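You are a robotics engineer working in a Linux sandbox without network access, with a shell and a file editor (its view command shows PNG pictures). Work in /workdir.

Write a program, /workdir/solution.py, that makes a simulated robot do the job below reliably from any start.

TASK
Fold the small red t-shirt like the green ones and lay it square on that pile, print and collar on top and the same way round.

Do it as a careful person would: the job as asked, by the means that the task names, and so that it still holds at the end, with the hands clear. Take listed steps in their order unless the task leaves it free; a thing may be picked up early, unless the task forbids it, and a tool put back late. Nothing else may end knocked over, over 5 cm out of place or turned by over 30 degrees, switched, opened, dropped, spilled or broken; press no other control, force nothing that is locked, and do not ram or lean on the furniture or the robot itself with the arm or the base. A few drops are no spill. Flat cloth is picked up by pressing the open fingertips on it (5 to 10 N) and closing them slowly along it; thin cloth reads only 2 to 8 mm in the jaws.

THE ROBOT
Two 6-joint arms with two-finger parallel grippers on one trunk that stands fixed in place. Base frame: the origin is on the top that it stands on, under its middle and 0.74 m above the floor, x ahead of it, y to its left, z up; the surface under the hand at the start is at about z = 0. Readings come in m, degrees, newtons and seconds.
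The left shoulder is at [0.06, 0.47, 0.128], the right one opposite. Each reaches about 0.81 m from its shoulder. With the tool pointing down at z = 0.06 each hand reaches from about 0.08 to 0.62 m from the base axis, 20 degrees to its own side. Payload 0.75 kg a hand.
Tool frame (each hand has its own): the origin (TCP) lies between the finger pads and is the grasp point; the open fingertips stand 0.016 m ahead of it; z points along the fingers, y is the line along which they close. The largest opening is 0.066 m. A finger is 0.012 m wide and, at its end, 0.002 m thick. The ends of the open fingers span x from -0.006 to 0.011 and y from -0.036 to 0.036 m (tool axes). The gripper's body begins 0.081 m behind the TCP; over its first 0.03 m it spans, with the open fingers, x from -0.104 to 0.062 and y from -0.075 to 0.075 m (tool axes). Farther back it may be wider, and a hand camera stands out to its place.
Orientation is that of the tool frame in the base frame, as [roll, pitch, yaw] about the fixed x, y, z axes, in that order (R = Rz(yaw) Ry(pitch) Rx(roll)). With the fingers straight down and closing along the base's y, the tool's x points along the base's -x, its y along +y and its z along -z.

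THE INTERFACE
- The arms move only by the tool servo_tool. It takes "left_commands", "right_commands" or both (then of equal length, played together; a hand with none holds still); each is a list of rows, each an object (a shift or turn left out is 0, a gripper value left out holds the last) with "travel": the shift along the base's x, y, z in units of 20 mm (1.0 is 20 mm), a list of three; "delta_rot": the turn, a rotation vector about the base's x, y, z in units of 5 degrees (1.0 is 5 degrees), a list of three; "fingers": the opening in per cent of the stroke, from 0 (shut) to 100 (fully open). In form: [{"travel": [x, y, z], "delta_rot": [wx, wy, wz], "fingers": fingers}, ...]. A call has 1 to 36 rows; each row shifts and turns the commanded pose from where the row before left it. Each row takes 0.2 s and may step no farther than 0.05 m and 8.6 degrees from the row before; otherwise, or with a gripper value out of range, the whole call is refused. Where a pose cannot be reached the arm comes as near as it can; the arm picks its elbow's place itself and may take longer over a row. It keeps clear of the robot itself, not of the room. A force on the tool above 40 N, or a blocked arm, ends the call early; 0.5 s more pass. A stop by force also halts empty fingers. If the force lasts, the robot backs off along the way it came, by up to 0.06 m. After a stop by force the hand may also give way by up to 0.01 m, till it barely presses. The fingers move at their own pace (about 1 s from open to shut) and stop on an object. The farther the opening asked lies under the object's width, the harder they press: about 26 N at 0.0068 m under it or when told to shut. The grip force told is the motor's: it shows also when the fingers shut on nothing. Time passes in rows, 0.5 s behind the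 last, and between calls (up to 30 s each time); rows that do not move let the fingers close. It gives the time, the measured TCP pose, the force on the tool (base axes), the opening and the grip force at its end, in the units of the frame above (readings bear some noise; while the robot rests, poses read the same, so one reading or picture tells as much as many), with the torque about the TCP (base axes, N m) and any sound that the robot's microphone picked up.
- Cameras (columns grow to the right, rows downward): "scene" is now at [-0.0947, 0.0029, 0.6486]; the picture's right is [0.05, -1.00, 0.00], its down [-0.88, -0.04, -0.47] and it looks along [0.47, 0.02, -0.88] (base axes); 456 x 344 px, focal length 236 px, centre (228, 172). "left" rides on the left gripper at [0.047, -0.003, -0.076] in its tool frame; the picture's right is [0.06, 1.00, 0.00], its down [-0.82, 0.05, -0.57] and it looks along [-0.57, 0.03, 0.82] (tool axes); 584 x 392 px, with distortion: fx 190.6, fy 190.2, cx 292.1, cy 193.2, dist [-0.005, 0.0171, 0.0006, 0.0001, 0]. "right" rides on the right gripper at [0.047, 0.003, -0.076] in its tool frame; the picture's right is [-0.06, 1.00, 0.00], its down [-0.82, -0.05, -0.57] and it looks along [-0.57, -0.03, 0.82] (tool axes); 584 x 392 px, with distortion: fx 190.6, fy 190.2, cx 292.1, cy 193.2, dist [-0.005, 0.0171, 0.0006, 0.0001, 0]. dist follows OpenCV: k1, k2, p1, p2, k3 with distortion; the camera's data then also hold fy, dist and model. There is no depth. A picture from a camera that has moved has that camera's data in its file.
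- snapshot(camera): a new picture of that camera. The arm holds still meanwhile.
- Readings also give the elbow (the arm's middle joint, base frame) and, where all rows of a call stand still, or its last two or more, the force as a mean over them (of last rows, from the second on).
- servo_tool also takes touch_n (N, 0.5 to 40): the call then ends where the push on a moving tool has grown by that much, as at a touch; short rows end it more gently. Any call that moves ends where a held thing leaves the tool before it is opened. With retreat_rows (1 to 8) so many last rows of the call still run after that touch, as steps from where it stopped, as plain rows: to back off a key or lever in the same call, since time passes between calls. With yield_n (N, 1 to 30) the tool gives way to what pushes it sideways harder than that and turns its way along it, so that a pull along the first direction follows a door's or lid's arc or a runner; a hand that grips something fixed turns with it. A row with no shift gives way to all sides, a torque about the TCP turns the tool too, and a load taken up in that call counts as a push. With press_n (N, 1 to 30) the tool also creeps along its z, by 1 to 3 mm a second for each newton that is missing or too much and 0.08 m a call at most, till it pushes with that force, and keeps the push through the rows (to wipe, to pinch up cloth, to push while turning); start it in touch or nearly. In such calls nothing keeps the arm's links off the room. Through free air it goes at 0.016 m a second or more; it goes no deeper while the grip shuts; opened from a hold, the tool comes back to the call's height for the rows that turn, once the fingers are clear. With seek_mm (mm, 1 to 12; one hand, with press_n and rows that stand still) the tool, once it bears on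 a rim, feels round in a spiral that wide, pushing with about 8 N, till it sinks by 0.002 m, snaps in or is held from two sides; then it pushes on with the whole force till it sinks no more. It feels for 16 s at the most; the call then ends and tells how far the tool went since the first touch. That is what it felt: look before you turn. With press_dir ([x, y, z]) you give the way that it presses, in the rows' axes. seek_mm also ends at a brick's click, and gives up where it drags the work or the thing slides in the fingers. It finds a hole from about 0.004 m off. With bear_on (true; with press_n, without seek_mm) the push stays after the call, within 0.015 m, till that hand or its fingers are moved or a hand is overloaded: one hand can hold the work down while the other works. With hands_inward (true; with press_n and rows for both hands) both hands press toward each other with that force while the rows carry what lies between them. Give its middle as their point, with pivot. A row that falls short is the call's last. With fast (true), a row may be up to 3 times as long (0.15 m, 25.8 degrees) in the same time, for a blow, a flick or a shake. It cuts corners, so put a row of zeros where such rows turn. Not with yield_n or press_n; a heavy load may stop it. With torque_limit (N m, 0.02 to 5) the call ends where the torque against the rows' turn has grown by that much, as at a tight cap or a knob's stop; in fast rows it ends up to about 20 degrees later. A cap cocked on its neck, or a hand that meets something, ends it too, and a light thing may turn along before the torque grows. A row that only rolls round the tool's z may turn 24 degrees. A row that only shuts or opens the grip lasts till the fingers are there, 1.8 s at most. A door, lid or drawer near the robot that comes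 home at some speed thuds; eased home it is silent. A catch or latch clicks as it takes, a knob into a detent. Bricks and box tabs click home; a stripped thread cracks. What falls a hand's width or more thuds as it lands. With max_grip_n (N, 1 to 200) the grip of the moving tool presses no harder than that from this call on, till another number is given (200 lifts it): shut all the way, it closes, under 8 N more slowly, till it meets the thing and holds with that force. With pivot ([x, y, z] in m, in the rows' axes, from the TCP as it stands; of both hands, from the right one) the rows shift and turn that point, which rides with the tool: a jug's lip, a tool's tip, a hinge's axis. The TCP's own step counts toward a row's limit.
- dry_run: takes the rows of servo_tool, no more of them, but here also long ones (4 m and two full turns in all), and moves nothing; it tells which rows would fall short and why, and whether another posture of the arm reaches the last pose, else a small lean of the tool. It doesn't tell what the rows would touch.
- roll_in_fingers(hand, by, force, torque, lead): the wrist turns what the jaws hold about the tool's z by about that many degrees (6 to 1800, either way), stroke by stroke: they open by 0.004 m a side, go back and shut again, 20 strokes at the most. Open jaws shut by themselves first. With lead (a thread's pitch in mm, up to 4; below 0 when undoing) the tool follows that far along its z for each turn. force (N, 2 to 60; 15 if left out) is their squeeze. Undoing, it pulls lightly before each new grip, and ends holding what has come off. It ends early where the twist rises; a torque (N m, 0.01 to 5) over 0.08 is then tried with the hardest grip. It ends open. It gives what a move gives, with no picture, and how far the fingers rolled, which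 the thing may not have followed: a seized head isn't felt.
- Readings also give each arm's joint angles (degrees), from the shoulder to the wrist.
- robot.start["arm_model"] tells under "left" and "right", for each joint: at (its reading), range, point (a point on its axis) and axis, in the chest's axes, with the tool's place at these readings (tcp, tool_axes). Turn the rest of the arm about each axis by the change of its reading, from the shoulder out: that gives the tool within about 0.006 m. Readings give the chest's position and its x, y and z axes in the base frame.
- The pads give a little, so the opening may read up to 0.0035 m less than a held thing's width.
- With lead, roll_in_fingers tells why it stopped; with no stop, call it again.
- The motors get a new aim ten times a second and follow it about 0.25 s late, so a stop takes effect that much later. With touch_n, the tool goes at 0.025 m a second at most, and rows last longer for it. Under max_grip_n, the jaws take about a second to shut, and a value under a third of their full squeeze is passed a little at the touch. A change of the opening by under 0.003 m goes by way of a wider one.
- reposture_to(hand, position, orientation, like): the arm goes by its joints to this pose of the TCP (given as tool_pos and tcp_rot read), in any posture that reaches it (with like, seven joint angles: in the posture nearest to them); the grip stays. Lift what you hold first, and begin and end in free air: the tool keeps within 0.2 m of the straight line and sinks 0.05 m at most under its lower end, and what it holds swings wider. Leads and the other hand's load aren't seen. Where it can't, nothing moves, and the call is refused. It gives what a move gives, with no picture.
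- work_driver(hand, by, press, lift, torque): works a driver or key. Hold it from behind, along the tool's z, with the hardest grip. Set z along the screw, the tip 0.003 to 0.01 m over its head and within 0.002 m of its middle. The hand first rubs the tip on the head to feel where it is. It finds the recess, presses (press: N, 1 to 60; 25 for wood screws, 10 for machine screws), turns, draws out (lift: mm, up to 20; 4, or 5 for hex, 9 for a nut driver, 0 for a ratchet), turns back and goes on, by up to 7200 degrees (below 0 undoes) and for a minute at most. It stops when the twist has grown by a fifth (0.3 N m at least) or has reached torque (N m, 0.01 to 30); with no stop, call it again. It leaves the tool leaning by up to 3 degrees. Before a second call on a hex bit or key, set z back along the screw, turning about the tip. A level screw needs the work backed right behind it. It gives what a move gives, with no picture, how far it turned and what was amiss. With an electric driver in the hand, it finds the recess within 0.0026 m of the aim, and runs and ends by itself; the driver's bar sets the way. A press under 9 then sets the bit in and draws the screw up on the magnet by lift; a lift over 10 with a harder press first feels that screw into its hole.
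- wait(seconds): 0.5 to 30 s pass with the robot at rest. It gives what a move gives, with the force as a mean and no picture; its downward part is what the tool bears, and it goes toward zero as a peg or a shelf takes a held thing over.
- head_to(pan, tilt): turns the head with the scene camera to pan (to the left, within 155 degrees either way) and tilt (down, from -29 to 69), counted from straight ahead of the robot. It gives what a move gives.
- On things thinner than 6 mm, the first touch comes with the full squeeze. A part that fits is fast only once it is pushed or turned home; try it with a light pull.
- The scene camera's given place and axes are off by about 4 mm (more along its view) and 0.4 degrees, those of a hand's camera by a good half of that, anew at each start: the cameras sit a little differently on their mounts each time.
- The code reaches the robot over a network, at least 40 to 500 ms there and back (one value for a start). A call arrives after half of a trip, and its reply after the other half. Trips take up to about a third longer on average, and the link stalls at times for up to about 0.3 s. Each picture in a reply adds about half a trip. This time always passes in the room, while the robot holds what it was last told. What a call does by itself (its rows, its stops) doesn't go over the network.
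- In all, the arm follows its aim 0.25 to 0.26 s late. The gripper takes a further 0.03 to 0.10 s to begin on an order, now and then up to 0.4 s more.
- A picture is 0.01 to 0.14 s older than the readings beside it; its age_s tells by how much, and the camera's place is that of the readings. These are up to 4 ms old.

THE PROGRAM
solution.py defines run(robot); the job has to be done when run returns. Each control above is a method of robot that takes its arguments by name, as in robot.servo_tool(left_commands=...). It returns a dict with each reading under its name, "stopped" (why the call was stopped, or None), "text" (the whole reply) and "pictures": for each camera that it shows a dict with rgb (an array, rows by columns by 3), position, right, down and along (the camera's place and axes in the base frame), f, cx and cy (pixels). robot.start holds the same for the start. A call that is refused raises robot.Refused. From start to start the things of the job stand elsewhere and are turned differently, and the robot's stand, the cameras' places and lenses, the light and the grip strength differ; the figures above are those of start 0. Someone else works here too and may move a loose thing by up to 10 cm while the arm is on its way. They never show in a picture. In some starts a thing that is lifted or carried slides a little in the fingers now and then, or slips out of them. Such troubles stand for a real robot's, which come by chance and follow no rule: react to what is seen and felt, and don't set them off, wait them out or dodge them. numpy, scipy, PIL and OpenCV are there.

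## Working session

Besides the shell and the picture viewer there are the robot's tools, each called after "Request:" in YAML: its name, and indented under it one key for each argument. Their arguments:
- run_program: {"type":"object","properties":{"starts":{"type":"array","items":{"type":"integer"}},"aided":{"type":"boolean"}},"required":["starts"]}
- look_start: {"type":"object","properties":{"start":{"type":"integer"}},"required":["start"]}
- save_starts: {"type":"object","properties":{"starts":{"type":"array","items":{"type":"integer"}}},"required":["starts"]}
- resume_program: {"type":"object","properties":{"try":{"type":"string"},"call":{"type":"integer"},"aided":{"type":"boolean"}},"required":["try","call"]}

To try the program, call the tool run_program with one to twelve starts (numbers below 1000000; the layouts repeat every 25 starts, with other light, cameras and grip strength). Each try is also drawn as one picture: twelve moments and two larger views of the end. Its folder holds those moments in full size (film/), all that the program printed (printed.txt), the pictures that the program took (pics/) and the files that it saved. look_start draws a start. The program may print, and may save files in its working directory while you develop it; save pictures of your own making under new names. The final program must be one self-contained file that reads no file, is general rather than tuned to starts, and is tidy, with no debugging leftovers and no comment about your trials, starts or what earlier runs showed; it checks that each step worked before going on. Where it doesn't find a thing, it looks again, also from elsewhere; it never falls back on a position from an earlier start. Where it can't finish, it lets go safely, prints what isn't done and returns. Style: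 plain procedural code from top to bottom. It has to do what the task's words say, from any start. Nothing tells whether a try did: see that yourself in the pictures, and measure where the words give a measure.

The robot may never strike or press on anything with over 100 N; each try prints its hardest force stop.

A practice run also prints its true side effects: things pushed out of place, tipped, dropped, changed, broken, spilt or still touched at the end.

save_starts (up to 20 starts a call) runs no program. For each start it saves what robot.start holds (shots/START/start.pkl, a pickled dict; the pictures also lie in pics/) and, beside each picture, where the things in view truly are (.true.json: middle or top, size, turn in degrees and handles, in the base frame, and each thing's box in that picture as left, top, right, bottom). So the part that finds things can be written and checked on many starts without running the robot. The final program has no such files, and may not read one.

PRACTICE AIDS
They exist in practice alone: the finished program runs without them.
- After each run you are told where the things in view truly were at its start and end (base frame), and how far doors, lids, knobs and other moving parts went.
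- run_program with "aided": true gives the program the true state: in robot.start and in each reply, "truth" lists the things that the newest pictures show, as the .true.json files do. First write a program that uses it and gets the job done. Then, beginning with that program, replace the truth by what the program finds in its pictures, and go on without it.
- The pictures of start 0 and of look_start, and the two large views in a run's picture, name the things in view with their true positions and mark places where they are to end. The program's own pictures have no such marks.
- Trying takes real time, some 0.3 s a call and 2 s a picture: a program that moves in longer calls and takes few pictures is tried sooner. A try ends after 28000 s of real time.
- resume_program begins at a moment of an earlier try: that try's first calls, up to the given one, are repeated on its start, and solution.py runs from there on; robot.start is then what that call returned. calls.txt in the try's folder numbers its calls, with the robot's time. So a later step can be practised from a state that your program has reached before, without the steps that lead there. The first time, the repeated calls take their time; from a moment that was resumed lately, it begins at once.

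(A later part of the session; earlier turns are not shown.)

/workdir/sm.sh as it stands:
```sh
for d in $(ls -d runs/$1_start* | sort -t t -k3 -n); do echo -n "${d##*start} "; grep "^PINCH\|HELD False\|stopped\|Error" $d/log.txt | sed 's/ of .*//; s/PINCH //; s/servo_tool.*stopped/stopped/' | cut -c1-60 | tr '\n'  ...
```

Request:
run_program:
  starts: [175,176,177,178,179,180,181,182,183,184,185,186]
  aided: true

```text
start 175: the program ran to its end; ended at 271 s after 154 calls; force stops 0; side effects: none; picture: runs/025_start175/film.png
truly, at the start (base frame, m): small red t-shirt middle [0.392, -0.041, 0.002], its own corners (two of the hem, then the upper outer ends) [[0.232, -0.277, 0.002], [0.117, 0.035, 0.002], [0.412, 0.236, 0.003], [0.587, -0.238, 0.003]], the middle of its top edge [0.582, 0.029, 0.002], 100% lying open; folded green t-shirt middle [0.414, 0.424, 0.031], turned -108.0 degrees; folded green t-shirt middle [0.423, 0.425, 0.01], turned -110.0 degrees; blue work shorts middle [0.325, -0.528, 0.027], its own corners (two of the hem, then the upper outer ends) [[0.363, -0.485, 0.002], [0.236, -0.49, 0.001], [0.295, -0.488, 0.013], [0.325, -0.439, 0.001]], the middle of its top edge [0.184, -0.504, 0.034], 24% lying open
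truly, at the end (base frame, m): small red t-shirt middle [0.402, 0.425, 0.052], its own corners (two of the hem, then the upper outer ends) [[0.508, 0.426, 0.052], [0.475, 0.336, 0.048], [0.446, 0.452, 0.055], [0.398, 0.378, 0.046]], the middle of its top edge [0.501, 0.397, 0.049], 28% lying open; folded green t-shirt middle [0.414, 0.424, 0.031], turned -108.0 degrees; folded green t-shirt middle [0.423, 0.425, 0.01], turned -110.0 degrees; blue work shorts middle [0.325, -0.528, 0.027], its own corners (two of the hem, then the upper outer ends) [[0.363, -0.485, 0.002], [0.236, -0.49, 0.001], [0.295, -0.488, 0.013], [0.325, -0.439, 0.001]], the middle of its top edge [0.184, -0.504, 0.034], 24% lying open; brown sample box right back ear middle [0.352, 0.679, 0.002], turned to 0.0 degrees (shut 90.0, open 0.0); brown sample box right lid wing middle [0.449, 0.689, 0.002], turned to 0.0 degrees (shut 90.0, open 0.0); brown sample box right side middle [0.253, 0.679, 0.002], turned to 0.0 degrees (shut 90.0, open 0.0)
truly, parts that move: brown sample box right back ear turns from 90 (shut) to 0 (open) degrees: 0 at the start, 0 to 0 on the way, 0 at the end; brown sample box right lid wing turns from 90 (shut) to 0 (open) degrees: 0 at the start, 0 to 0 on the way, 0 at the end; brown sample box right side turns from 90 (shut) to 0 (open) degrees: 0 at the start, 0 to 0 on the way, 0 at the end; brown sample box right front ear turns from 90 (shut) to 0 (open) degrees: -0 at the start, -0 to -0 on the way, -0 at the end; brown sample box back wall turns from 90 (shut) to 0 (open) degrees: -0 at the start, -0 to -0 on the way, -0 at the end; brown sample box lid turns from 90 (shut) to 0 (open) degrees: 0 at the start, 0 to 0 on the way, 0 at the end; brown sample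 box front wall turns from 90 (shut) to 0 (open) degrees: -0 at the start, -0 to -0 on the way, -0 at the end; brown sample box wall top turns from 90 (shut) to 0 (open) degrees: -0 at the start, -0 to -0 on the way, -0 at the end
The shirt lies folded on the pile.

start 176: the program ran to its end; ended at 182 s after 118 calls; force stops 0; side effects: none; picture: runs/025_start176/film.png
truly, at the start (base frame, m): small red t-shirt middle [0.382, -0.046, 0.002], its own corners (two of the hem, then the upper outer ends) [[0.13, -0.18, 0.002], [0.175, 0.15, 0.002], [0.529, 0.189, 0.003], [0.462, -0.311, 0.003]], the middle of its top edge [0.583, -0.073, 0.002], 100% lying open; folded green t-shirt middle [0.314, 0.426, 0.031], turned -99.0 degrees; folded green t-shirt middle [0.324, 0.423, 0.01], turned -102.0 degrees
truly, at the end (base frame, m): small red t-shirt middle [0.309, 0.43, 0.053], its own corners (two of the hem, then the upper outer ends) [[0.412, 0.472, 0.051], [0.394, 0.409, 0.057], [0.345, 0.46, 0.047], [0.325, 0.389, 0.06]], the middle of its top edge [0.417, 0.419, 0.046], 28% lying open; folded green t-shirt middle [0.314, 0.427, 0.031], turned -99.0 degrees; folded green t-shirt middle [0.324, 0.423, 0.01], turned -102.0 degrees; blue work shorts middle [0.325, -0.528, 0.027], its own corners (two of the hem, then the upper outer ends) [[0.363, -0.485, 0.002], [0.236, -0.49, 0.001], [0.296, -0.487, 0.013], [0.325, -0.439, 0.001]], the middle of its top edge [0.184, -0.504, 0.034], 24% lying open; brown sample box right back ear middle [0.351, 0.679, 0.002], turned to 0.0 degrees (shut 90.0, open 0.0); brown sample box right lid wing middle [0.448, 0.69, 0.002], turned to 0.0 degrees (shut 90.0, open 0.0); brown sample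 box right side middle [0.253, 0.679, 0.002], turned to 0.0 degrees (shut 90.0, open 0.0)
truly, parts that move: brown sample box right back ear turns from 90 (shut) to 0 (open) degrees: 0 at the start, 0 to 0 on the way, 0 at the end; brown sample box right lid wing turns from 90 (shut) to 0 (open) degrees: 0 at the start, 0 to 0 on the way, 0 at the end; brown sample box right side turns from 90 (shut) to 0 (open) degrees: 0 at the start, 0 to 0 on the way, 0 at the end; brown sample box right front ear turns from 90 (shut) to 0 (open) degrees: -0 at the start, -0 to -0 on the way, -0 at the end; brown sample box front wall turns from 90 (shut) to 0 (open) degrees: -0 at the start, -0 to -0 on the way, -0 at the end; brown sample box back wall turns from 90 (shut) to 0 (open) degrees: -0 at the start, -0 to -0 on the way, -0 at the end; brown sample box wall top turns from 90 (shut) to 0 (open) degrees: -0 at the start, -0 to -0 on the way, -0 at the end; brown sample box inner wall turns from 90 (shut) to 0 (open) degrees: -0 at the start, -0 to -0 on the way, -0 at the end
The shirt lies folded on the pile.

start 177: the program ran to its end; ended at 188 s after 118 calls; force stops 0; side effects: none; picture: runs/025_start177/film.png
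truly, at the start (base frame, m): small red t-shirt middle [0.38, -0.025, 0.002], its own corners (two of the hem, then the upper outer ends) [[0.152, -0.197, 0.002], [0.145, 0.136, 0.002], [0.489, 0.23, 0.003], [0.501, -0.274, 0.003]], the middle of its top edge [0.583, -0.02, 0.002], 100% lying open; folded green t-shirt middle [0.302, 0.406, 0.031], turned -87.0 degrees; folded green t-shirt middle [0.314, 0.412, 0.01], turned -89.0 degrees
truly, at the end (base frame, m): small red t-shirt middle [0.291, 0.408, 0.053], its own corners (two of the hem, then the upper outer ends) [[0.389, 0.469, 0.052], [0.381, 0.401, 0.054], [0.288, 0.399, 0.047], [0.315, 0.371, 0.062]], the middle of its top edge [0.396, 0.419, 0.048], 27% lying open; folded green t-shirt middle [0.302, 0.406, 0.031], turned -87.0 degrees; folded green t-shirt middle [0.314, 0.412, 0.01], turned -89.0 degrees; blue work shorts middle [0.325, -0.528, 0.027], its own corners (two of the hem, then the upper outer ends) [[0.363, -0.485, 0.002], [0.236, -0.49, 0.001], [0.296, -0.487, 0.013], [0.325, -0.439, 0.001]], the middle of its top edge [0.184, -0.504, 0.034], 24% lying open; brown sample box right back ear middle [0.351, 0.679, 0.002], turned to 0.0 degrees (shut 90.0, open 0.0); brown sample box right lid wing middle [0.448, 0.69, 0.002], turned to 0.0 degrees (shut 90.0, open 0.0); brown sample box right side middle [0.253, 0.679, 0.002], turned to 0.0 degrees (shut 90.0, open 0.0)
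truly, parts that move: brown sample box right back ear turns from 90 (shut) to 0 (open) degrees: 0 at the start, 0 to 0 on the way, 0 at the end; brown sample box right lid wing turns from 90 (shut) to 0 (open) degrees: 0 at the start, 0 to 0 on the way, 0 at the end; brown sample box right side turns from 90 (shut) to 0 (open) degrees: 0 at the start, 0 to 0 on the way, 0 at the end; brown sample box right front ear turns from 90 (shut) to 0 (open) degrees: -0 at the start, -0 to -0 on the way, -0 at the end; brown sample box front wall turns from 90 (shut) to 0 (open) degrees: -0 at the start, -0 to -0 on the way, -0 at the end; brown sample box wall top turns from 90 (shut) to 0 (open) degrees: -0 at the start, -0 to -0 on the way, -0 at the end; brown sample box back wall turns from 90 (shut) to 0 (open) degrees: -0 at the start, -0 to -0 on the way, -0 at the end; brown sample box inner wall turns from 90 (shut) to 0 (open) degrees: -0 at the start, -0 to -0 on the way, -0 at the end
The shirt lies folded on the pile.

start 178: the program ran to its end; ended at 236 s after 129 calls; force stops 0; side effects: none; picture: runs/025_start178/film.png
truly, at the start (base frame, m): small red t-shirt middle [0.416, 0.153, 0.002], its own corners (two of the hem, then the upper outer ends) [[0.175, 0.001, 0.002], [0.195, 0.333, 0.002], [0.546, 0.398, 0.003], [0.515, -0.106, 0.003]], the middle of its top edge [0.618, 0.141, 0.002], 100% lying open; folded green t-shirt middle [0.289, 0.603, 0.031], turned -78.0 degrees; folded green t-shirt middle [0.3, 0.616, 0.01], turned -80.0 degrees; blue work shorts middle [0.325, -0.328, 0.027], its own corners (two of the hem, then the upper outer ends) [[0.363, -0.285, 0.002], [0.236, -0.29, 0.001], [0.296, -0.287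, 0.013], [0.325, -0.239, 0.001]], the middle of its top edge [0.184, -0.304, 0.034], 24% lying open
truly, at the end (base frame, m): small red t-shirt middle [0.278, 0.606, 0.053], its own corners (two of the hem, then the upper outer ends) [[0.363, 0.657, 0.051], [0.371, 0.588, 0.048], [0.297, 0.651, 0.056], [0.278, 0.588, 0.046]], the middle of its top edge [0.385, 0.633, 0.043], 28% lying open; blue work shorts middle [0.325, -0.328, 0.027], its own corners (two of the hem, then the upper outer ends) [[0.363, -0.285, 0.002], [0.236, -0.29, 0.001], [0.295, -0.287, 0.013], [0.325, -0.239, 0.001]], the middle of its top edge [0.184, -0.304, 0.034], 24% lying open; folded green t-shirt middle [0.289, 0.604, 0.031], turned -78.0 degrees; folded green t-shirt middle [0.3, 0.616, 0.01], turned -80.0 degrees
truly, parts that move: brown sample box right lid wing turns from 90 (shut) to 0 (open) degrees: 0 at the start, 0 to 0 on the way, 0 at the end; brown sample box right back ear turns from 90 (shut) to 0 (open) degrees: 0 at the start, 0 to 0 on the way, 0 at the end; brown sample box right side turns from 90 (shut) to 0 (open) degrees: 0 at the start, 0 to 0 on the way, 0 at the end; brown sample box right front ear turns from 90 (shut) to 0 (open) degrees: -0 at the start, -0 to -0 on the way, -0 at the end; brown sample box front wall turns from 90 (shut) to 0 (open) degrees: -0 at the start, -0 to -0 on the way, -0 at the end; brown sample box wall top turns from 90 (shut) to 0 (open) degrees: -0 at the start, -0 to -0 on the way, -0 at the end; brown sample box inner wall turns from 90 (shut) to 0 (open) degrees: -0 at the start, -0 to -0 on the way, -0 at the end; brown sample box back wall turns from 90 (shut) to 0 (open) degrees: -0 at the start, -0 to -0 on the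 way, -0 at the end
The shirt lies folded on the pile.

start 179: the program ran to its end; ended at 234 s after 164 calls; force stops 0; side effects: none; picture: runs/025_start179/film.png
truly, at the start (base frame, m): small red t-shirt middle [0.422, 0.155, 0.002], its own corners (two of the hem, then the upper outer ends) [[0.214, -0.041, 0.002], [0.171, 0.29, 0.002], [0.503, 0.42, 0.003], [0.568, -0.08, 0.003]], the middle of its top edge [0.623, 0.181, 0.002], 100% lying open; blue work shorts middle [0.325, -0.328, 0.027], its own corners (two of the hem, then the upper outer ends) [[0.363, -0.285, 0.002], [0.236, -0.29, 0.001], [0.295, -0.288, 0.013], [0.325, -0.239, 0.001]], the middle of its top edge [0.184, -0.304, 0.034], 24% lying open; folded green t-shirt middle [0.261, 0.639, 0.031], turned -102.0 degrees; folded green t-shirt middle [0.27, 0.637, 0.01], turned -104.0 degrees
truly, at the end (base frame, m): small red t-shirt middle [0.25, 0.644, 0.053], its own corners (two of the hem, then the upper outer ends) [[0.344, 0.642, 0.052], [0.314, 0.563, 0.05], [0.282, 0.64, 0.047], [0.205, 0.615, 0.047]], the middle of its top edge [0.363, 0.633, 0.05], 29% lying open; blue work shorts middle [0.325, -0.328, 0.027], its own corners (two of the hem, then the upper outer ends) [[0.363, -0.285, 0.002], [0.236, -0.29, 0.001], [0.295, -0.288, 0.013], [0.325, -0.239, 0.001]], the middle of its top edge [0.184, -0.304, 0.034], 24% lying open; folded green t-shirt middle [0.261, 0.639, 0.031], turned -102.0 degrees; folded green t-shirt middle [0.27, 0.637, 0.01], turned -104.0 degrees
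truly, parts that move: brown sample box right back ear turns from 90 (shut) to 0 (open) degrees: 0 at the start, 0 to 0 on the way, 0 at the end; brown sample box right side turns from 90 (shut) to 0 (open) degrees: 0 at the start, 0 to 0 on the way, 0 at the end; brown sample box right lid wing turns from 90 (shut) to 0 (open) degrees: 0 at the start, 0 to 0 on the way, 0 at the end; brown sample box right front ear turns from 90 (shut) to 0 (open) degrees: -0 at the start, -0 to -0 on the way, -0 at the end; brown sample box front wall turns from 90 (shut) to 0 (open) degrees: -0 at the start, -0 to -0 on the way, -0 at the end; brown sample box inner wall turns from 90 (shut) to 0 (open) degrees: -0 at the start, -0 to -0 on the way, -0 at the end; brown sample box back wall turns from 90 (shut) to 0 (open) degrees: -0 at the start, -0 to -0 on the way, -0 at the end; brown sample box lid turns from 90 (shut) to 0 (open) degrees: 0 at the start, 0 to 0 on the way, 0 at the end
The shirt lies folded on the pile.

start 180: the program ran to its end; ended at 207 s after 119 calls; force stops 0; side effects: none; picture: runs/025_start180/film.png
truly, at the start (base frame, m): small red t-shirt middle [0.412, 0.048, 0.002], its own corners (two of the hem, then the upper outer ends) [[0.149, -0.062, 0.002], [0.224, 0.262, 0.002], [0.58, 0.268, 0.003], [0.467, -0.224, 0.003]], the middle of its top edge [0.61, 0.002, 0.002], 100% lying open; folded green t-shirt middle [0.295, 0.535, 0.031], turned -79.0 degrees; folded green t-shirt middle [0.306, 0.547, 0.01], turned -82.0 degrees; blue work shorts middle [0.325, -0.428, 0.027], its own corners (two of the hem, then the upper outer ends) [[0.363, -0.385, 0.002], [0.236, -0.39, 0.001], [0.296, -0.387, 0.013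], [0.325, -0.339, 0.001]], the middle of its top edge [0.184, -0.404, 0.034], 24% lying open
truly, at the end (base frame, m): small red t-shirt middle [0.287, 0.537, 0.054], its own corners (two of the hem, then the upper outer ends) [[0.369, 0.567, 0.051], [0.379, 0.512, 0.05], [0.312, 0.601, 0.063], [0.283, 0.516, 0.047]], the middle of its top edge [0.402, 0.556, 0.043], 27% lying open; blue work shorts middle [0.325, -0.428, 0.027], its own corners (two of the hem, then the upper outer ends) [[0.363, -0.385, 0.002], [0.236, -0.39, 0.001], [0.296, -0.387, 0.013], [0.325, -0.339, 0.001]], the middle of its top edge [0.184, -0.404, 0.034], 24% lying open; folded green t-shirt middle [0.295, 0.535, 0.031], turned -79.0 degrees; folded green t-shirt middle [0.306, 0.547, 0.01], turned -82.0 degrees
truly, parts that move: brown sample box right lid wing turns from 90 (shut) to 0 (open) degrees: 0 at the start, 0 to 0 on the way, 0 at the end; brown sample box right back ear turns from 90 (shut) to 0 (open) degrees: 0 at the start, 0 to 0 on the way, 0 at the end; brown sample box right side turns from 90 (shut) to 0 (open) degrees: 0 at the start, 0 to 0 on the way, 0 at the end; brown sample box right front ear turns from 90 (shut) to 0 (open) degrees: -0 at the start, -0 to -0 on the way, -0 at the end; brown sample box lid turns from 90 (shut) to 0 (open) degrees: 0 at the start, 0 to 0 on the way, 0 at the end; brown sample box front wall turns from 90 (shut) to 0 (open) degrees: -0 at the start, -0 to -0 on the way, -0 at the end; brown sample box inner wall turns from 90 (shut) to 0 (open) degrees: -0 at the start, -0 to -0 on the way, -0 at the end; brown sample box back wall turns from 90 (shut) to 0 (open) degrees: -0 at the start, -0 to -0 on the way, -0 at the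 end
The shirt lies folded on the pile.

start 181: the program ran to its end; ended at 225 s after 157 calls; force stops 0; side effects: none; picture: runs/025_start181/film.png
truly, at the start (base frame, m): small red t-shirt middle [0.414, -0.04, 0.002], its own corners (two of the hem, then the upper outer ends) [[0.219, -0.248, 0.002], [0.155, 0.079, 0.002], [0.478, 0.23, 0.003], [0.575, -0.265, 0.003]], the middle of its top edge [0.613, -0.001, 0.002], 100% lying open; folded green t-shirt middle [0.316, 0.422, 0.031], turned -94.0 degrees; folded green t-shirt middle [0.326, 0.421, 0.01], turned -97.0 degrees
truly, at the end (base frame, m): small red t-shirt middle [0.305, 0.423, 0.053], its own corners (two of the hem, then the upper outer ends) [[0.395, 0.438, 0.051], [0.382, 0.365, 0.05], [0.346, 0.449, 0.054], [0.318, 0.37, 0.05]], the middle of its top edge [0.415, 0.414, 0.043], 28% lying open; folded green t-shirt middle [0.314, 0.424, 0.031], turned -94.0 degrees; folded green t-shirt middle [0.326, 0.421, 0.01], turned -97.0 degrees; blue work shorts middle [0.325, -0.528, 0.027], its own corners (two of the hem, then the upper outer ends) [[0.363, -0.485, 0.002], [0.236, -0.49, 0.001], [0.296, -0.487, 0.013], [0.325, -0.439, 0.001]], the middle of its top edge [0.184, -0.504, 0.034], 24% lying open; brown sample box right back ear middle [0.351, 0.679, 0.002], turned to 0.0 degrees (shut 90.0, open 0.0); brown sample box right lid wing middle [0.448, 0.69, 0.002], turned to 0.0 degrees (shut 90.0, open 0.0); brown sample box right side middle [0.253, 0.679, 0.002], turned to 0.0 degrees (shut 90.0, open 0.0)
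truly, parts that move: brown sample box right back ear turns from 90 (shut) to 0 (open) degrees: 0 at the start, 0 to 0 on the way, 0 at the end; brown sample box right lid wing turns from 90 (shut) to 0 (open) degrees: 0 at the start, 0 to 0 on the way, 0 at the end; brown sample box right side turns from 90 (shut) to 0 (open) degrees: 0 at the start, 0 to 0 on the way, 0 at the end; brown sample box right front ear turns from 90 (shut) to 0 (open) degrees: -0 at the start, -0 to -0 on the way, -0 at the end; brown sample box back wall turns from 90 (shut) to 0 (open) degrees: -0 at the start, -0 to -0 on the way, -0 at the end; brown sample box front wall turns from 90 (shut) to 0 (open) degrees: -0 at the start, -0 to -0 on the way, -0 at the end; brown sample box wall top turns from 90 (shut) to 0 (open) degrees: -0 at the start, -0 to -0 on the way, -0 at the end; brown sample box inner wall turns from 90 (shut) to 0 (open) degrees: -0 at the start, -0 to -0 on the way, -0 at the end
The shirt lies folded on the pile.

start 182: the program ran to its end; ended at 213 s after 121 calls; force stops 0; side effects: none; picture: runs/025_start182/film.png
truly, at the start (base frame, m): small red t-shirt middle [0.439, 0.158, 0.002], its own corners (two of the hem, then the upper outer ends) [[0.227, -0.033, 0.002], [0.191, 0.298, 0.002], [0.526, 0.421, 0.003], [0.58, -0.081, 0.003]], the middle of its top edge [0.641, 0.18, 0.002], 100% lying open; blue work shorts middle [0.325, -0.328, 0.027], its own corners (two of the hem, then the upper outer ends) [[0.363, -0.285, 0.002], [0.236, -0.29, 0.001], [0.295, -0.288, 0.013], [0.325, -0.239, 0.001]], the middle of its top edge [0.184, -0.304, 0.034], 24% lying open; folded green t-shirt middle [0.294, 0.633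, 0.031], turned -87.0 degrees; folded green t-shirt middle [0.306, 0.639, 0.01], turned -89.0 degrees
truly, at the end (base frame, m): small red t-shirt middle [0.284, 0.632, 0.053], its own corners (two of the hem, then the upper outer ends) [[0.379, 0.672, 0.056], [0.382, 0.603, 0.051], [0.303, 0.655, 0.052], [0.276, 0.592, 0.047]], the middle of its top edge [0.392, 0.655, 0.05], 28% lying open; blue work shorts middle [0.325, -0.328, 0.027], its own corners (two of the hem, then the upper outer ends) [[0.363, -0.285, 0.002], [0.236, -0.29, 0.001], [0.295, -0.288, 0.013], [0.325, -0.239, 0.001]], the middle of its top edge [0.184, -0.304, 0.034], 24% lying open; folded green t-shirt middle [0.293, 0.634, 0.031], turned -87.0 degrees; folded green t-shirt middle [0.306, 0.639, 0.01], turned -89.0 degrees
truly, parts that move: brown sample box right lid wing turns from 90 (shut) to 0 (open) degrees: 0 at the start, 0 to 0 on the way, 0 at the end; brown sample box right back ear turns from 90 (shut) to 0 (open) degrees: 0 at the start, 0 to 0 on the way, 0 at the end; brown sample box right side turns from 90 (shut) to 0 (open) degrees: 0 at the start, 0 to 0 on the way, 0 at the end; brown sample box right front ear turns from 90 (shut) to 0 (open) degrees: -0 at the start, -0 to -0 on the way, -0 at the end; brown sample box front wall turns from 90 (shut) to 0 (open) degrees: -0 at the start, -0 to -0 on the way, -0 at the end; brown sample box inner wall turns from 90 (shut) to 0 (open) degrees: -0 at the start, -0 to -0 on the way, -0 at the end; brown sample box back wall turns from 90 (shut) to 0 (open) degrees: -0 at the start, -0 to -0 on the way, -0 at the end; brown sample box lid turns from 90 (shut) to 0 (open) degrees: 0 at the start, 0 to 0 on the way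, 0 at the end
The shirt lies folded on the pile.

start 183: the program ran to its end; ended at 195 s after 119 calls; force stops 0; side effects: none; picture: runs/025_start183/film.png
truly, at the start (base frame, m): small red t-shirt middle [0.417, 0.003, 0.002], its own corners (two of the hem, then the upper outer ends) [[0.239, -0.221, 0.002], [0.149, 0.1, 0.002], [0.459, 0.277, 0.003], [0.596, -0.209, 0.003]], the middle of its top edge [0.612, 0.058, 0.002], 100% lying open; folded green t-shirt middle [0.298, 0.4, 0.031], turned -120.0 degrees; folded green t-shirt middle [0.307, 0.403, 0.01], turned -122.0 degrees; blue work shorts middle [0.325, -0.528, 0.027], its own corners (two of the hem, then the upper outer ends) [[0.363, -0.485, 0.002], [0.236, -0.49, 0.001], [0.295, -0.488, 0.013], [0.325, -0.439, 0.001]], the middle of its top edge [0.184, -0.504, 0.034], 24% lying open
truly, at the end (base frame, m): small red t-shirt middle [0.297, 0.403, 0.053], its own corners (two of the hem, then the upper outer ends) [[0.394, 0.404, 0.048], [0.364, 0.327, 0.052], [0.273, 0.397, 0.047], [0.314, 0.345, 0.062]], the middle of its top edge [0.389, 0.341, 0.044], 29% lying open; folded green t-shirt middle [0.298, 0.4, 0.031], turned -120.0 degrees; blue work shorts middle [0.325, -0.528, 0.027], its own corners (two of the hem, then the upper outer ends) [[0.363, -0.485, 0.002], [0.236, -0.49, 0.001], [0.295, -0.488, 0.013], [0.325, -0.439, 0.001]], the middle of its top edge [0.184, -0.504, 0.034], 24% lying open; folded green t-shirt middle [0.307, 0.403, 0.01], turned -122.0 degrees; brown sample box right back ear middle [0.352, 0.679, 0.002], turned to 0.0 degrees (shut 90.0, open 0.0); brown sample box right lid wing middle [0.449, 0.689, 0.002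], turned to 0.0 degrees (shut 90.0, open 0.0); brown sample box right side middle [0.253, 0.679, 0.002], turned to 0.0 degrees (shut 90.0, open 0.0)
truly, parts that move: brown sample box right back ear turns from 90 (shut) to 0 (open) degrees: 0 at the start, 0 to 0 on the way, 0 at the end; brown sample box right lid wing turns from 90 (shut) to 0 (open) degrees: 0 at the start, 0 to 0 on the way, 0 at the end; brown sample box right side turns from 90 (shut) to 0 (open) degrees: 0 at the start, 0 to 0 on the way, 0 at the end; brown sample box right front ear turns from 90 (shut) to 0 (open) degrees: -0 at the start, -0 to -0 on the way, -0 at the end; brown sample box back wall turns from 90 (shut) to 0 (open) degrees: -0 at the start, -0 to -0 on the way, -0 at the end; brown sample box front wall turns from 90 (shut) to 0 (open) degrees: -0 at the start, -0 to -0 on the way, -0 at the end; brown sample box wall top turns from 90 (shut) to 0 (open) degrees: -0 at the start, -0 to -0 on the way, -0 at the end; brown sample box lid turns from 90 (shut) to 0 (open) degrees: 0 at the start, 0 to 0 on the way, 0 at the end
The shirt lies folded on the pile.

start 184: the program ran to its end; ended at 225 s after 119 calls; force stops 0; side effects: none; picture: runs/025_start184/film.png
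truly, at the start (base frame, m): small red t-shirt middle [0.341, -0.077, 0.002], its own corners (two of the hem, then the upper outer ends) [[0.103, -0.235, 0.002], [0.116, 0.098, 0.002], [0.464, 0.17, 0.002], [0.446, -0.334, 0.003]], the middle of its top edge [0.544, -0.085, 0.002], 100% lying open; folded green t-shirt middle [0.304, 0.318, 0.031], turned -92.0 degrees; folded green t-shirt middle [0.314, 0.319, 0.01], turned -94.0 degrees
truly, at the end (base frame, m): small red t-shirt middle [0.295, 0.32, 0.052], its own corners (two of the hem, then the upper outer ends) [[0.384, 0.377, 0.051], [0.391, 0.302, 0.057], [0.332, 0.356, 0.047], [0.314, 0.274, 0.057]], the middle of its top edge [0.406, 0.315, 0.049], 29% lying open; folded green t-shirt middle [0.302, 0.319, 0.031], turned -92.0 degrees; folded green t-shirt middle [0.313, 0.319, 0.01], turned -94.0 degrees; blue work shorts middle [0.325, -0.578, 0.027], its own corners (two of the hem, then the upper outer ends) [[0.363, -0.535, 0.002], [0.236, -0.54, 0.001], [0.296, -0.537, 0.013], [0.325, -0.489, 0.001]], the middle of its top edge [0.184, -0.554, 0.034], 24% lying open; brown sample box right back ear middle [0.351, 0.629, 0.002], turned to 0.0 degrees (shut 90.0, open 0.0); brown sample box right lid wing middle [0.448, 0.64, 0.002], turned to 0.0 degrees (shut 90.0, open 0.0); brown sample box right side middle [0.253, 0.629, 0.002], turned to 0.0 degrees (shut 90.0, open 0.0); brown sample box right front ear middle [0.153, 0.629, 0.002], turned to -0.0 degrees (shut 90.0, open 0.0)
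truly, parts that move: brown sample box right back ear turns from 90 (shut) to 0 (open) degrees: 0 at the start, 0 to 0 on the way, 0 at the end; brown sample box right lid wing turns from 90 (shut) to 0 (open) degrees: 0 at the start, 0 to 0 on the way, 0 at the end; brown sample box right side turns from 90 (shut) to 0 (open) degrees: 0 at the start, 0 to 0 on the way, 0 at the end; brown sample box right front ear turns from 90 (shut) to 0 (open) degrees: -0 at the start, -0 to -0 on the way, -0 at the end; brown sample box front wall turns from 90 (shut) to 0 (open) degrees: -0 at the start, -0 to -0 on the way, -0 at the end; brown sample box wall top turns from 90 (shut) to 0 (open) degrees: -0 at the start, -0 to -0 on the way, -0 at the end; brown sample box back wall turns from 90 (shut) to 0 (open) degrees: -0 at the start, -0 to -0 on the way, -0 at the end; brown sample box inner wall turns from 90 (shut) to 0 (open) degrees: -0 at the start, -0 to -0 on the way, -0 at the end
The shirt lies folded on the pile.

start 185: the program ran to its end; ended at 210 s after 146 calls; force stops 0; side effects: none; picture: runs/025_start185/film.png
truly, at the start (base frame, m): small red t-shirt middle [0.341, -0.033, 0.002], its own corners (two of the hem, then the upper outer ends) [[0.148, -0.243, 0.002], [0.08, 0.083, 0.002], [0.402, 0.238, 0.003], [0.505, -0.256, 0.003]], the middle of its top edge [0.539, 0.009, 0.002], 100% lying open; folded green t-shirt middle [0.371, 0.443, 0.031], turned -82.0 degrees; folded green t-shirt middle [0.383, 0.453, 0.01], turned -85.0 degrees; blue work shorts middle [0.325, -0.528, 0.027], its own corners (two of the hem, then the upper outer ends) [[0.363, -0.485, 0.002], [0.236, -0.49, 0.001], [0.295, -0.488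, 0.013], [0.325, -0.439, 0.001]], the middle of its top edge [0.184, -0.504, 0.034], 24% lying open
truly, at the end (base frame, m): small red t-shirt middle [0.361, 0.438, 0.053], its own corners (two of the hem, then the upper outer ends) [[0.445, 0.483, 0.051], [0.456, 0.414, 0.051], [0.371, 0.491, 0.051], [0.392, 0.399, 0.055]], the middle of its top edge [0.473, 0.447, 0.043], 28% lying open; folded green t-shirt middle [0.371, 0.443, 0.031], turned -82.0 degrees; folded green t-shirt middle [0.383, 0.453, 0.01], turned -85.0 degrees; blue work shorts middle [0.325, -0.528, 0.027], its own corners (two of the hem, then the upper outer ends) [[0.363, -0.485, 0.002], [0.236, -0.49, 0.001], [0.295, -0.488, 0.013], [0.325, -0.439, 0.001]], the middle of its top edge [0.184, -0.504, 0.034], 24% lying open; brown sample box right back ear middle [0.352, 0.679, 0.002], turned to 0.0 degrees (shut 90.0, open 0.0); brown sample box right lid wing middle [0.449, 0.689, 0.002], turned to 0.0 degrees (shut 90.0, open 0.0); brown sample box right side middle [0.253, 0.679, 0.002], turned to 0.0 degrees (shut 90.0, open 0.0)
truly, parts that move: brown sample box right back ear turns from 90 (shut) to 0 (open) degrees: 0 at the start, 0 to 0 on the way, 0 at the end; brown sample box right lid wing turns from 90 (shut) to 0 (open) degrees: 0 at the start, 0 to 0 on the way, 0 at the end; brown sample box right side turns from 90 (shut) to 0 (open) degrees: 0 at the start, 0 to 0 on the way, 0 at the end; brown sample box lid flap turns from 90 (shut) to 0 (open) degrees: 0 at the start, 0 to 0 on the way, 0 at the end; brown sample box lid turns from 90 (shut) to 0 (open) degrees: 0 at the start, 0 to 0 on the way, 0 at the end; brown sample box right front ear turns from 90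 (shut) to 0 (open) degrees: -0 at the start, -0 to -0 on the way, -0 at the end; brown sample box back wall turns from 90 (shut) to 0 (open) degrees: -0 at the start, -0 to -0 on the way, -0 at the end; brown sample box front wall turns from 90 (shut) to 0 (open) degrees: -0 at the start, -0 to -0 on the way, -0 at the end
The shirt lies folded on the pile.

start 186: the program ran to its end; ended at 254 s after 136 calls; force stops 0; side effects: none; picture: runs/025_start186/film.png
truly, at the start (base frame, m): small red t-shirt middle [0.437, -0.019, 0.002], its own corners (two of the hem, then the upper outer ends) [[0.181, -0.145, 0.002], [0.236, 0.183, 0.002], [0.591, 0.211, 0.003], [0.509, -0.287, 0.003]], the middle of its top edge [0.637, -0.052, 0.002], 100% lying open; folded green t-shirt middle [0.376, 0.417, 0.031], turned -118.0 degrees; folded green t-shirt middle [0.385, 0.42, 0.01], turned -121.0 degrees; blue work shorts middle [0.325, -0.528, 0.027], its own corners (two of the hem, then the upper outer ends) [[0.363, -0.485, 0.002], [0.236, -0.49, 0.001], [0.296, -0.487, 0.013], [0.325, -0.439, 0.001]], the middle of its top edge [0.184, -0.504, 0.034], 24% lying open
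truly, at the end (base frame, m): small red t-shirt middle [0.375, 0.423, 0.052], its own corners (two of the hem, then the upper outer ends) [[0.471, 0.429, 0.049], [0.436, 0.348, 0.051], [0.405, 0.441, 0.046], [0.386, 0.371, 0.054]], the middle of its top edge [0.476, 0.363, 0.043], 30% lying open; folded green t-shirt middle [0.376, 0.417, 0.031], turned -118.0 degrees; folded green t-shirt middle [0.385, 0.42, 0.01], turned -121.0 degrees; blue work shorts middle [0.325, -0.528, 0.027], its own corners (two of the hem, then the upper outer ends) [[0.363, -0.485, 0.002], [0.236, -0.49, 0.001], [0.296, -0.487, 0.013], [0.325, -0.439, 0.001]], the middle of its top edge [0.184, -0.504, 0.034], 24% lying open; brown sample box right back ear middle [0.351, 0.679, 0.002], turned to 0.0 degrees (shut 90.0, open 0.0); brown sample box right lid wing middle [0.448, 0.69, 0.002], turned to 0.0 degrees (shut 90.0, open 0.0); brown sample box right side middle [0.253, 0.679, 0.002], turned to 0.0 degrees (shut 90.0, open 0.0)
truly, parts that move: brown sample box right back ear turns from 90 (shut) to 0 (open) degrees: 0 at the start, 0 to 0 on the way, 0 at the end; brown sample box right lid wing turns from 90 (shut) to 0 (open) degrees: 0 at the start, 0 to 0 on the way, 0 at the end; brown sample box right side turns from 90 (shut) to 0 (open) degrees: 0 at the start, 0 to 0 on the way, 0 at the end; brown sample box right front ear turns from 90 (shut) to 0 (open) degrees: -0 at the start, -0 to -0 on the way, -0 at the end; brown sample box back wall turns from 90 (shut) to 0 (open) degrees: -0 at the start, -0 to -0 on the way, -0 at the end; brown sample box lid turns from 90 (shut) to 0 (open) degrees: 0 at the start, 0 to 0 on the way, 0 at the end; brown sample box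 front wall turns from 90 (shut) to 0 (open) degrees: -0 at the start, -0 to -0 on the way, -0 at the end; brown sample box wall top turns from 90 (shut) to 0 (open) degrees: -0 at the start, -0 to -0 on the way, -0 at the end
The shirt lies folded on the pile.
```

```bash
cd /workdir; python3 ev.py 025; python3 eo.py 025; python3 im.py 025; sh sm.sh 025; python3 iv.py 4 025
```

```text
s175 #81  ang  -8.8 L 195 W 187/202 skew  -1 neck 200,  1 hem 199, -2 top 34 z 12
s175 #149 ang -21.8 L 192 W 178/202 skew -15 neck 196, 16 hem 193,-18 top 78 z 52 | dang -3.8 near   7  10 left  -6  -8 right   4 -20 neck -23,  1
s176 #77  ang   5.4 L 192 W 185/195 skew  -7 neck 203, -6 hem 182, 26 top 40 z 13
s176 #113 ang  -4.1 L 197 W 181/186 skew  -2 neck 202, -3 hem 187, 20 top 74 z 53 | dang  4.9 near   7  24 left -10   9 right  -2  13 neck -12,  8
s177 #79  ang   6.3 L 192 W 182/187 skew  -7 neck 197, -4 hem 182, 21 top 35 z 13
s177 #113 ang   4.7 L 194 W 173/188 skew  -8 neck 197,  1 hem 187, 17 top 79 z 53 | dang  1.7 near   6  19 left  -7   7 right   9   8 neck -20,  8
s178 #88  ang   2.6 L 206 W 178/167 skew   7 neck 209, -5 hem 184, -2 top 37 z 13
s178 #124 ang  15.9 L 205 W 171/177 skew  10 neck 209, -5 hem 189, -5 top 74 z 53 | dang  3.9 near   5   6 left -10   7 right   8  19 neck -15,  8
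s179 #85  ang  -2.4 L 207 W 185/160 skew  -7 neck 215, 10 hem 183,-28 top 40 z 13
s179 #159 ang -14.4 L 193 W 180/193 skew -23 neck 207, 29 hem 181,-38 top 81 z 53 | dang -2.4 near   0  15 left  -9 -12 right  -1 -15 neck -13, 15
s180 #78  ang  -0.6 L 208 W 173/175 skew  -5 neck 216,  1 hem 180, -6 top 37 z 14
s180 #114 ang  11.3 L 207 W 169/171 skew   5 neck 213, -2 hem 182,-11 top 75 z 54 | dang  0.3 near  13   9 left  -9  -7 right  11  12 neck  -5,  0
s181 #82  ang  -3.3 L 199 W 187/187 skew  -6 neck 205,  9 hem 182, -6 top 33 z 12
s181 #152 ang  -8.5 L 199 W 177/186 skew  -7 neck 208, 14 hem 183,-16 top 75 z 53 | dang -4.5 near  11   4 left  -6 -19 right   6 -13 neck -13, -3
   GREEN MOVED [-0.002  0.002  0.   ] 0.0
s182 #81  ang  -1.3 L 194 W 185/190 skew  -7 neck 204,  3 hem 183, -8 top 39 z 14
s182 #116 ang   8.2 L 197 W 183/184 skew  -5 neck 204,  9 hem 190,-16 top 74 z 53 | dang  5.2 near   1  23 left -15   3 right  -8   9 neck -15, 16
s183 #79  ang  -2.8 L 203 W 181/184 skew -10 neck 209, -1 hem 184, 20 top 34 z 12
s183 #114 ang -31.1 L 202 W 183/185 skew  -9 neck 209, -2 hem 187, 16 top 74 z 53 | dang -1.1 near  12  17 left  -3  -5 right   4  -2 neck  -6, -6
s184 #79  ang   9.7 L 191 W 184/207 skew  -5 neck 208,-15 hem 186, 27 top 39 z 13
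s184 #114 ang   2.8 L 195 W 183/198 skew  -0 neck 207,-13 hem 190, 25 top 71 z 52 | dang  4.8 near   3  19 left  -8  15 right  -2   7 neck -10, -0
   GREEN MOVED [-0.002  0.001  0.   ] 0.0
s185 #88  ang   0.0 L 194 W 175/177 skew  14 neck 211,-10 hem 185, 12 top 36 z 13
s185 #141 ang   2.3 L 196 W 168/188 skew  -3 neck 212,  9 hem 189,  2 top 76 z 53 | dang -5.7 near  11  -2 left  -9 -19 right  12 -17 neck -13,-10
s186 #85  ang   3.3 L 209 W 188/166 skew  -3 neck 216, -6 hem 182, 16 top 34 z 12
s186 #131 ang -27.9 L 210 W 182/183 skew   1 neck 218, -6 hem 186, 12 top 73 z 52 | dang  0.1 near  11  10 left   1   2 right   8   8 neck  -1, -1
s175 #116 seen -10 -13  -5.6 | centre -19  -8 | corners  -6 -11  -4.6 | green moved [0. 0.] 0.0
s175 #133 seen  -4 -11  -5.4 | centre -14  -6 | corners  -1  -8  -4.0 | green moved [0. 0.] 0.0
s175 #149 seen  -1 -10  -5.6 | centre -12  -3 | corners   3  -8  -3.8 | green moved [0. 0.] 0.0
s176 #113 seen   3   6   3.4 | centre  -5   2 | corners  12   2   4.9 | green moved [0. 1.] 0.0
s177 #113 seen   2   2   1.5 | centre -11   3 | corners   6   4   1.7 | green moved [0. 0.] 0.0
s178 #124 seen   1   2   0.2 | centre -10   4 | corners   5   6   3.9 | green moved [0. 1.] 0.0
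s179 #122 seen  -6  -9  -3.3 | centre -13  -1 | corners   6 -12  -2.3 | green moved [-1.  0.] 0.0
s179 #141 seen  -4  -8  -3.7 | centre -12   2 | corners   7 -10  -2.5 | green moved [-1.  0.] 0.0
s179 #159 seen  -3  -8  -3.8 | centre -12   3 | corners   7  -9  -2.4 | green moved [0. 0.] 0.0
s180 #114 seen   3   0   1.9 | centre  -7   3 | corners  13   2   0.3 | green moved [0. 0.] 0.0
s181 #117 seen  -9 -11  -4.5 | centre -16  -8 | corners   3 -12  -5.1 | green moved [-2.  2.] 0.0
s181 #134 seen  -4  -7  -4.0 | centre -11  -4 | corners   6  -7  -3.3 | green moved [-2.  2.] 0.0
s181 #152 seen  -3  -6  -3.7 | centre  -9  -2 | corners   7  -8  -4.5 | green moved [-2.  2.] 0.0
s182 #116 seen   3   3   5.0 | centre  -9  -2 | corners   8  -3   5.2 | green moved [-1.  1.] 0.0
s183 #114 seen   3   3   1.8 | centre  -2   2 | corners  14  -2  -1.1 | green moved [0. 0.] 0.0
s184 #114 seen   2   2   1.7 | centre  -7   1 | corners  10   3   4.8 | green moved [-2.  1.] 0.0
s185 #124 seen -14 -20  -7.1 | centre -22 -16 | corners  -5 -17  -8.7 | green moved [0. 0.] 0.0
s185 #141 seen  -1  -8  -2.1 | centre -11  -4 | corners   6  -8  -5.7 | green moved [0. 0.] 0.0
s186 #131 seen   4   7   0.3 | centre  -4   5 | corners  15   5   0.1 | green moved [0. 0.] 0.0
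true - seen: mean [-8.9  3.1  8.2 -0.3  0.3] sd [2.1 4.1 3.1 2.6 1.8]
s175 own L 211 W 203 (median W 187) fill 0.84 ang  2.5 | pile frame L 215 W 203
s176 own L 209 W 198 (median W 195) fill 0.89 ang  3.5 | pile frame L 214 W 203
s177 own L 218 W 195 (median W 190) fill 0.85 ang  0.5 | pile frame L 219 W 195
s178 own L 215 W 190 (median W 181) fill 0.91 ang  3.0 | pile frame L 217 W 192
s179 own L 224 W 209 (median W 203) fill 0.85 ang -2.0 | pile frame L 221 W 213
s180 own L 216 W 185 (median W 174) fill 0.85 ang  3.0 | pile frame L 220 W 186
s181 own L 218 W 194 (median W 190) fill 0.92 ang -2.0 | pile frame L 219 W 195
s182 own L 220 W 203 (median W 194) fill 0.86 ang  4.0 | pile frame L 228 W 204
s183 own L 213 W 202 (median W 181) fill 0.83 ang -1.0 | pile frame L 213 W 203
s184 own L 222 W 199 (median W 162) fill 0.82 ang  7.0 | pile frame L 228 W 208
s185 own L 218 W 194 (median W 158) fill 0.84 ang -7.5 | pile frame L 230 W 206
s186 own L 227 W 199 (median W 195) fill 0.92 ang -4.0 | pile frame L 232 W 207
175 [4.4, 3.3] [2.6, 2.4] [3.7, 3.5] [6.2] 
176 [5.2, 2.3] [5.2, 4.3] [2.2, 3.4] [6.7] 
177 [6.3, 2.8] [6.3, 2.4] [1.8, 3.2] [7.7] 
178 [2.4, 3.2] [2.4, 4.6] [2.4, 3.2] [6.6] 
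179 [2.2, 2.2] [2.5, 2.5] #72 stopped in row 7 (left hand): the held thing left the to [1.9, 3.1] [7.1] 
180 [2.4, 2.1] [2.1, 2.1] [2.1, 2.4] [6.3] 
181 [2.2, 2.2] [5.9, 3.1] [5.9, 2.5] [7.4] 
182 [2.4, 2.4] [2.4, 1.9] [2.0, 2.4] [6.8] 
183 [5.4, 2.0] [2.0, 2.0] [5.4, 2.0] [7.8] 
184 [2.5, 2.5] [2.2, 4.3] [2.2, 6.5] [6.8] 
185 [4.8, 2.5] [2.3, 2.1] #75 stopped in row 7 (right hand): the held thing left the t [3.4, 2.7] [4.4] 
186 [3.2, 2.4] [4.8, 2.8] #72 stopped in row 7 (right hand): the held thing left the t [3.2, 3.2] [5.6] 
```

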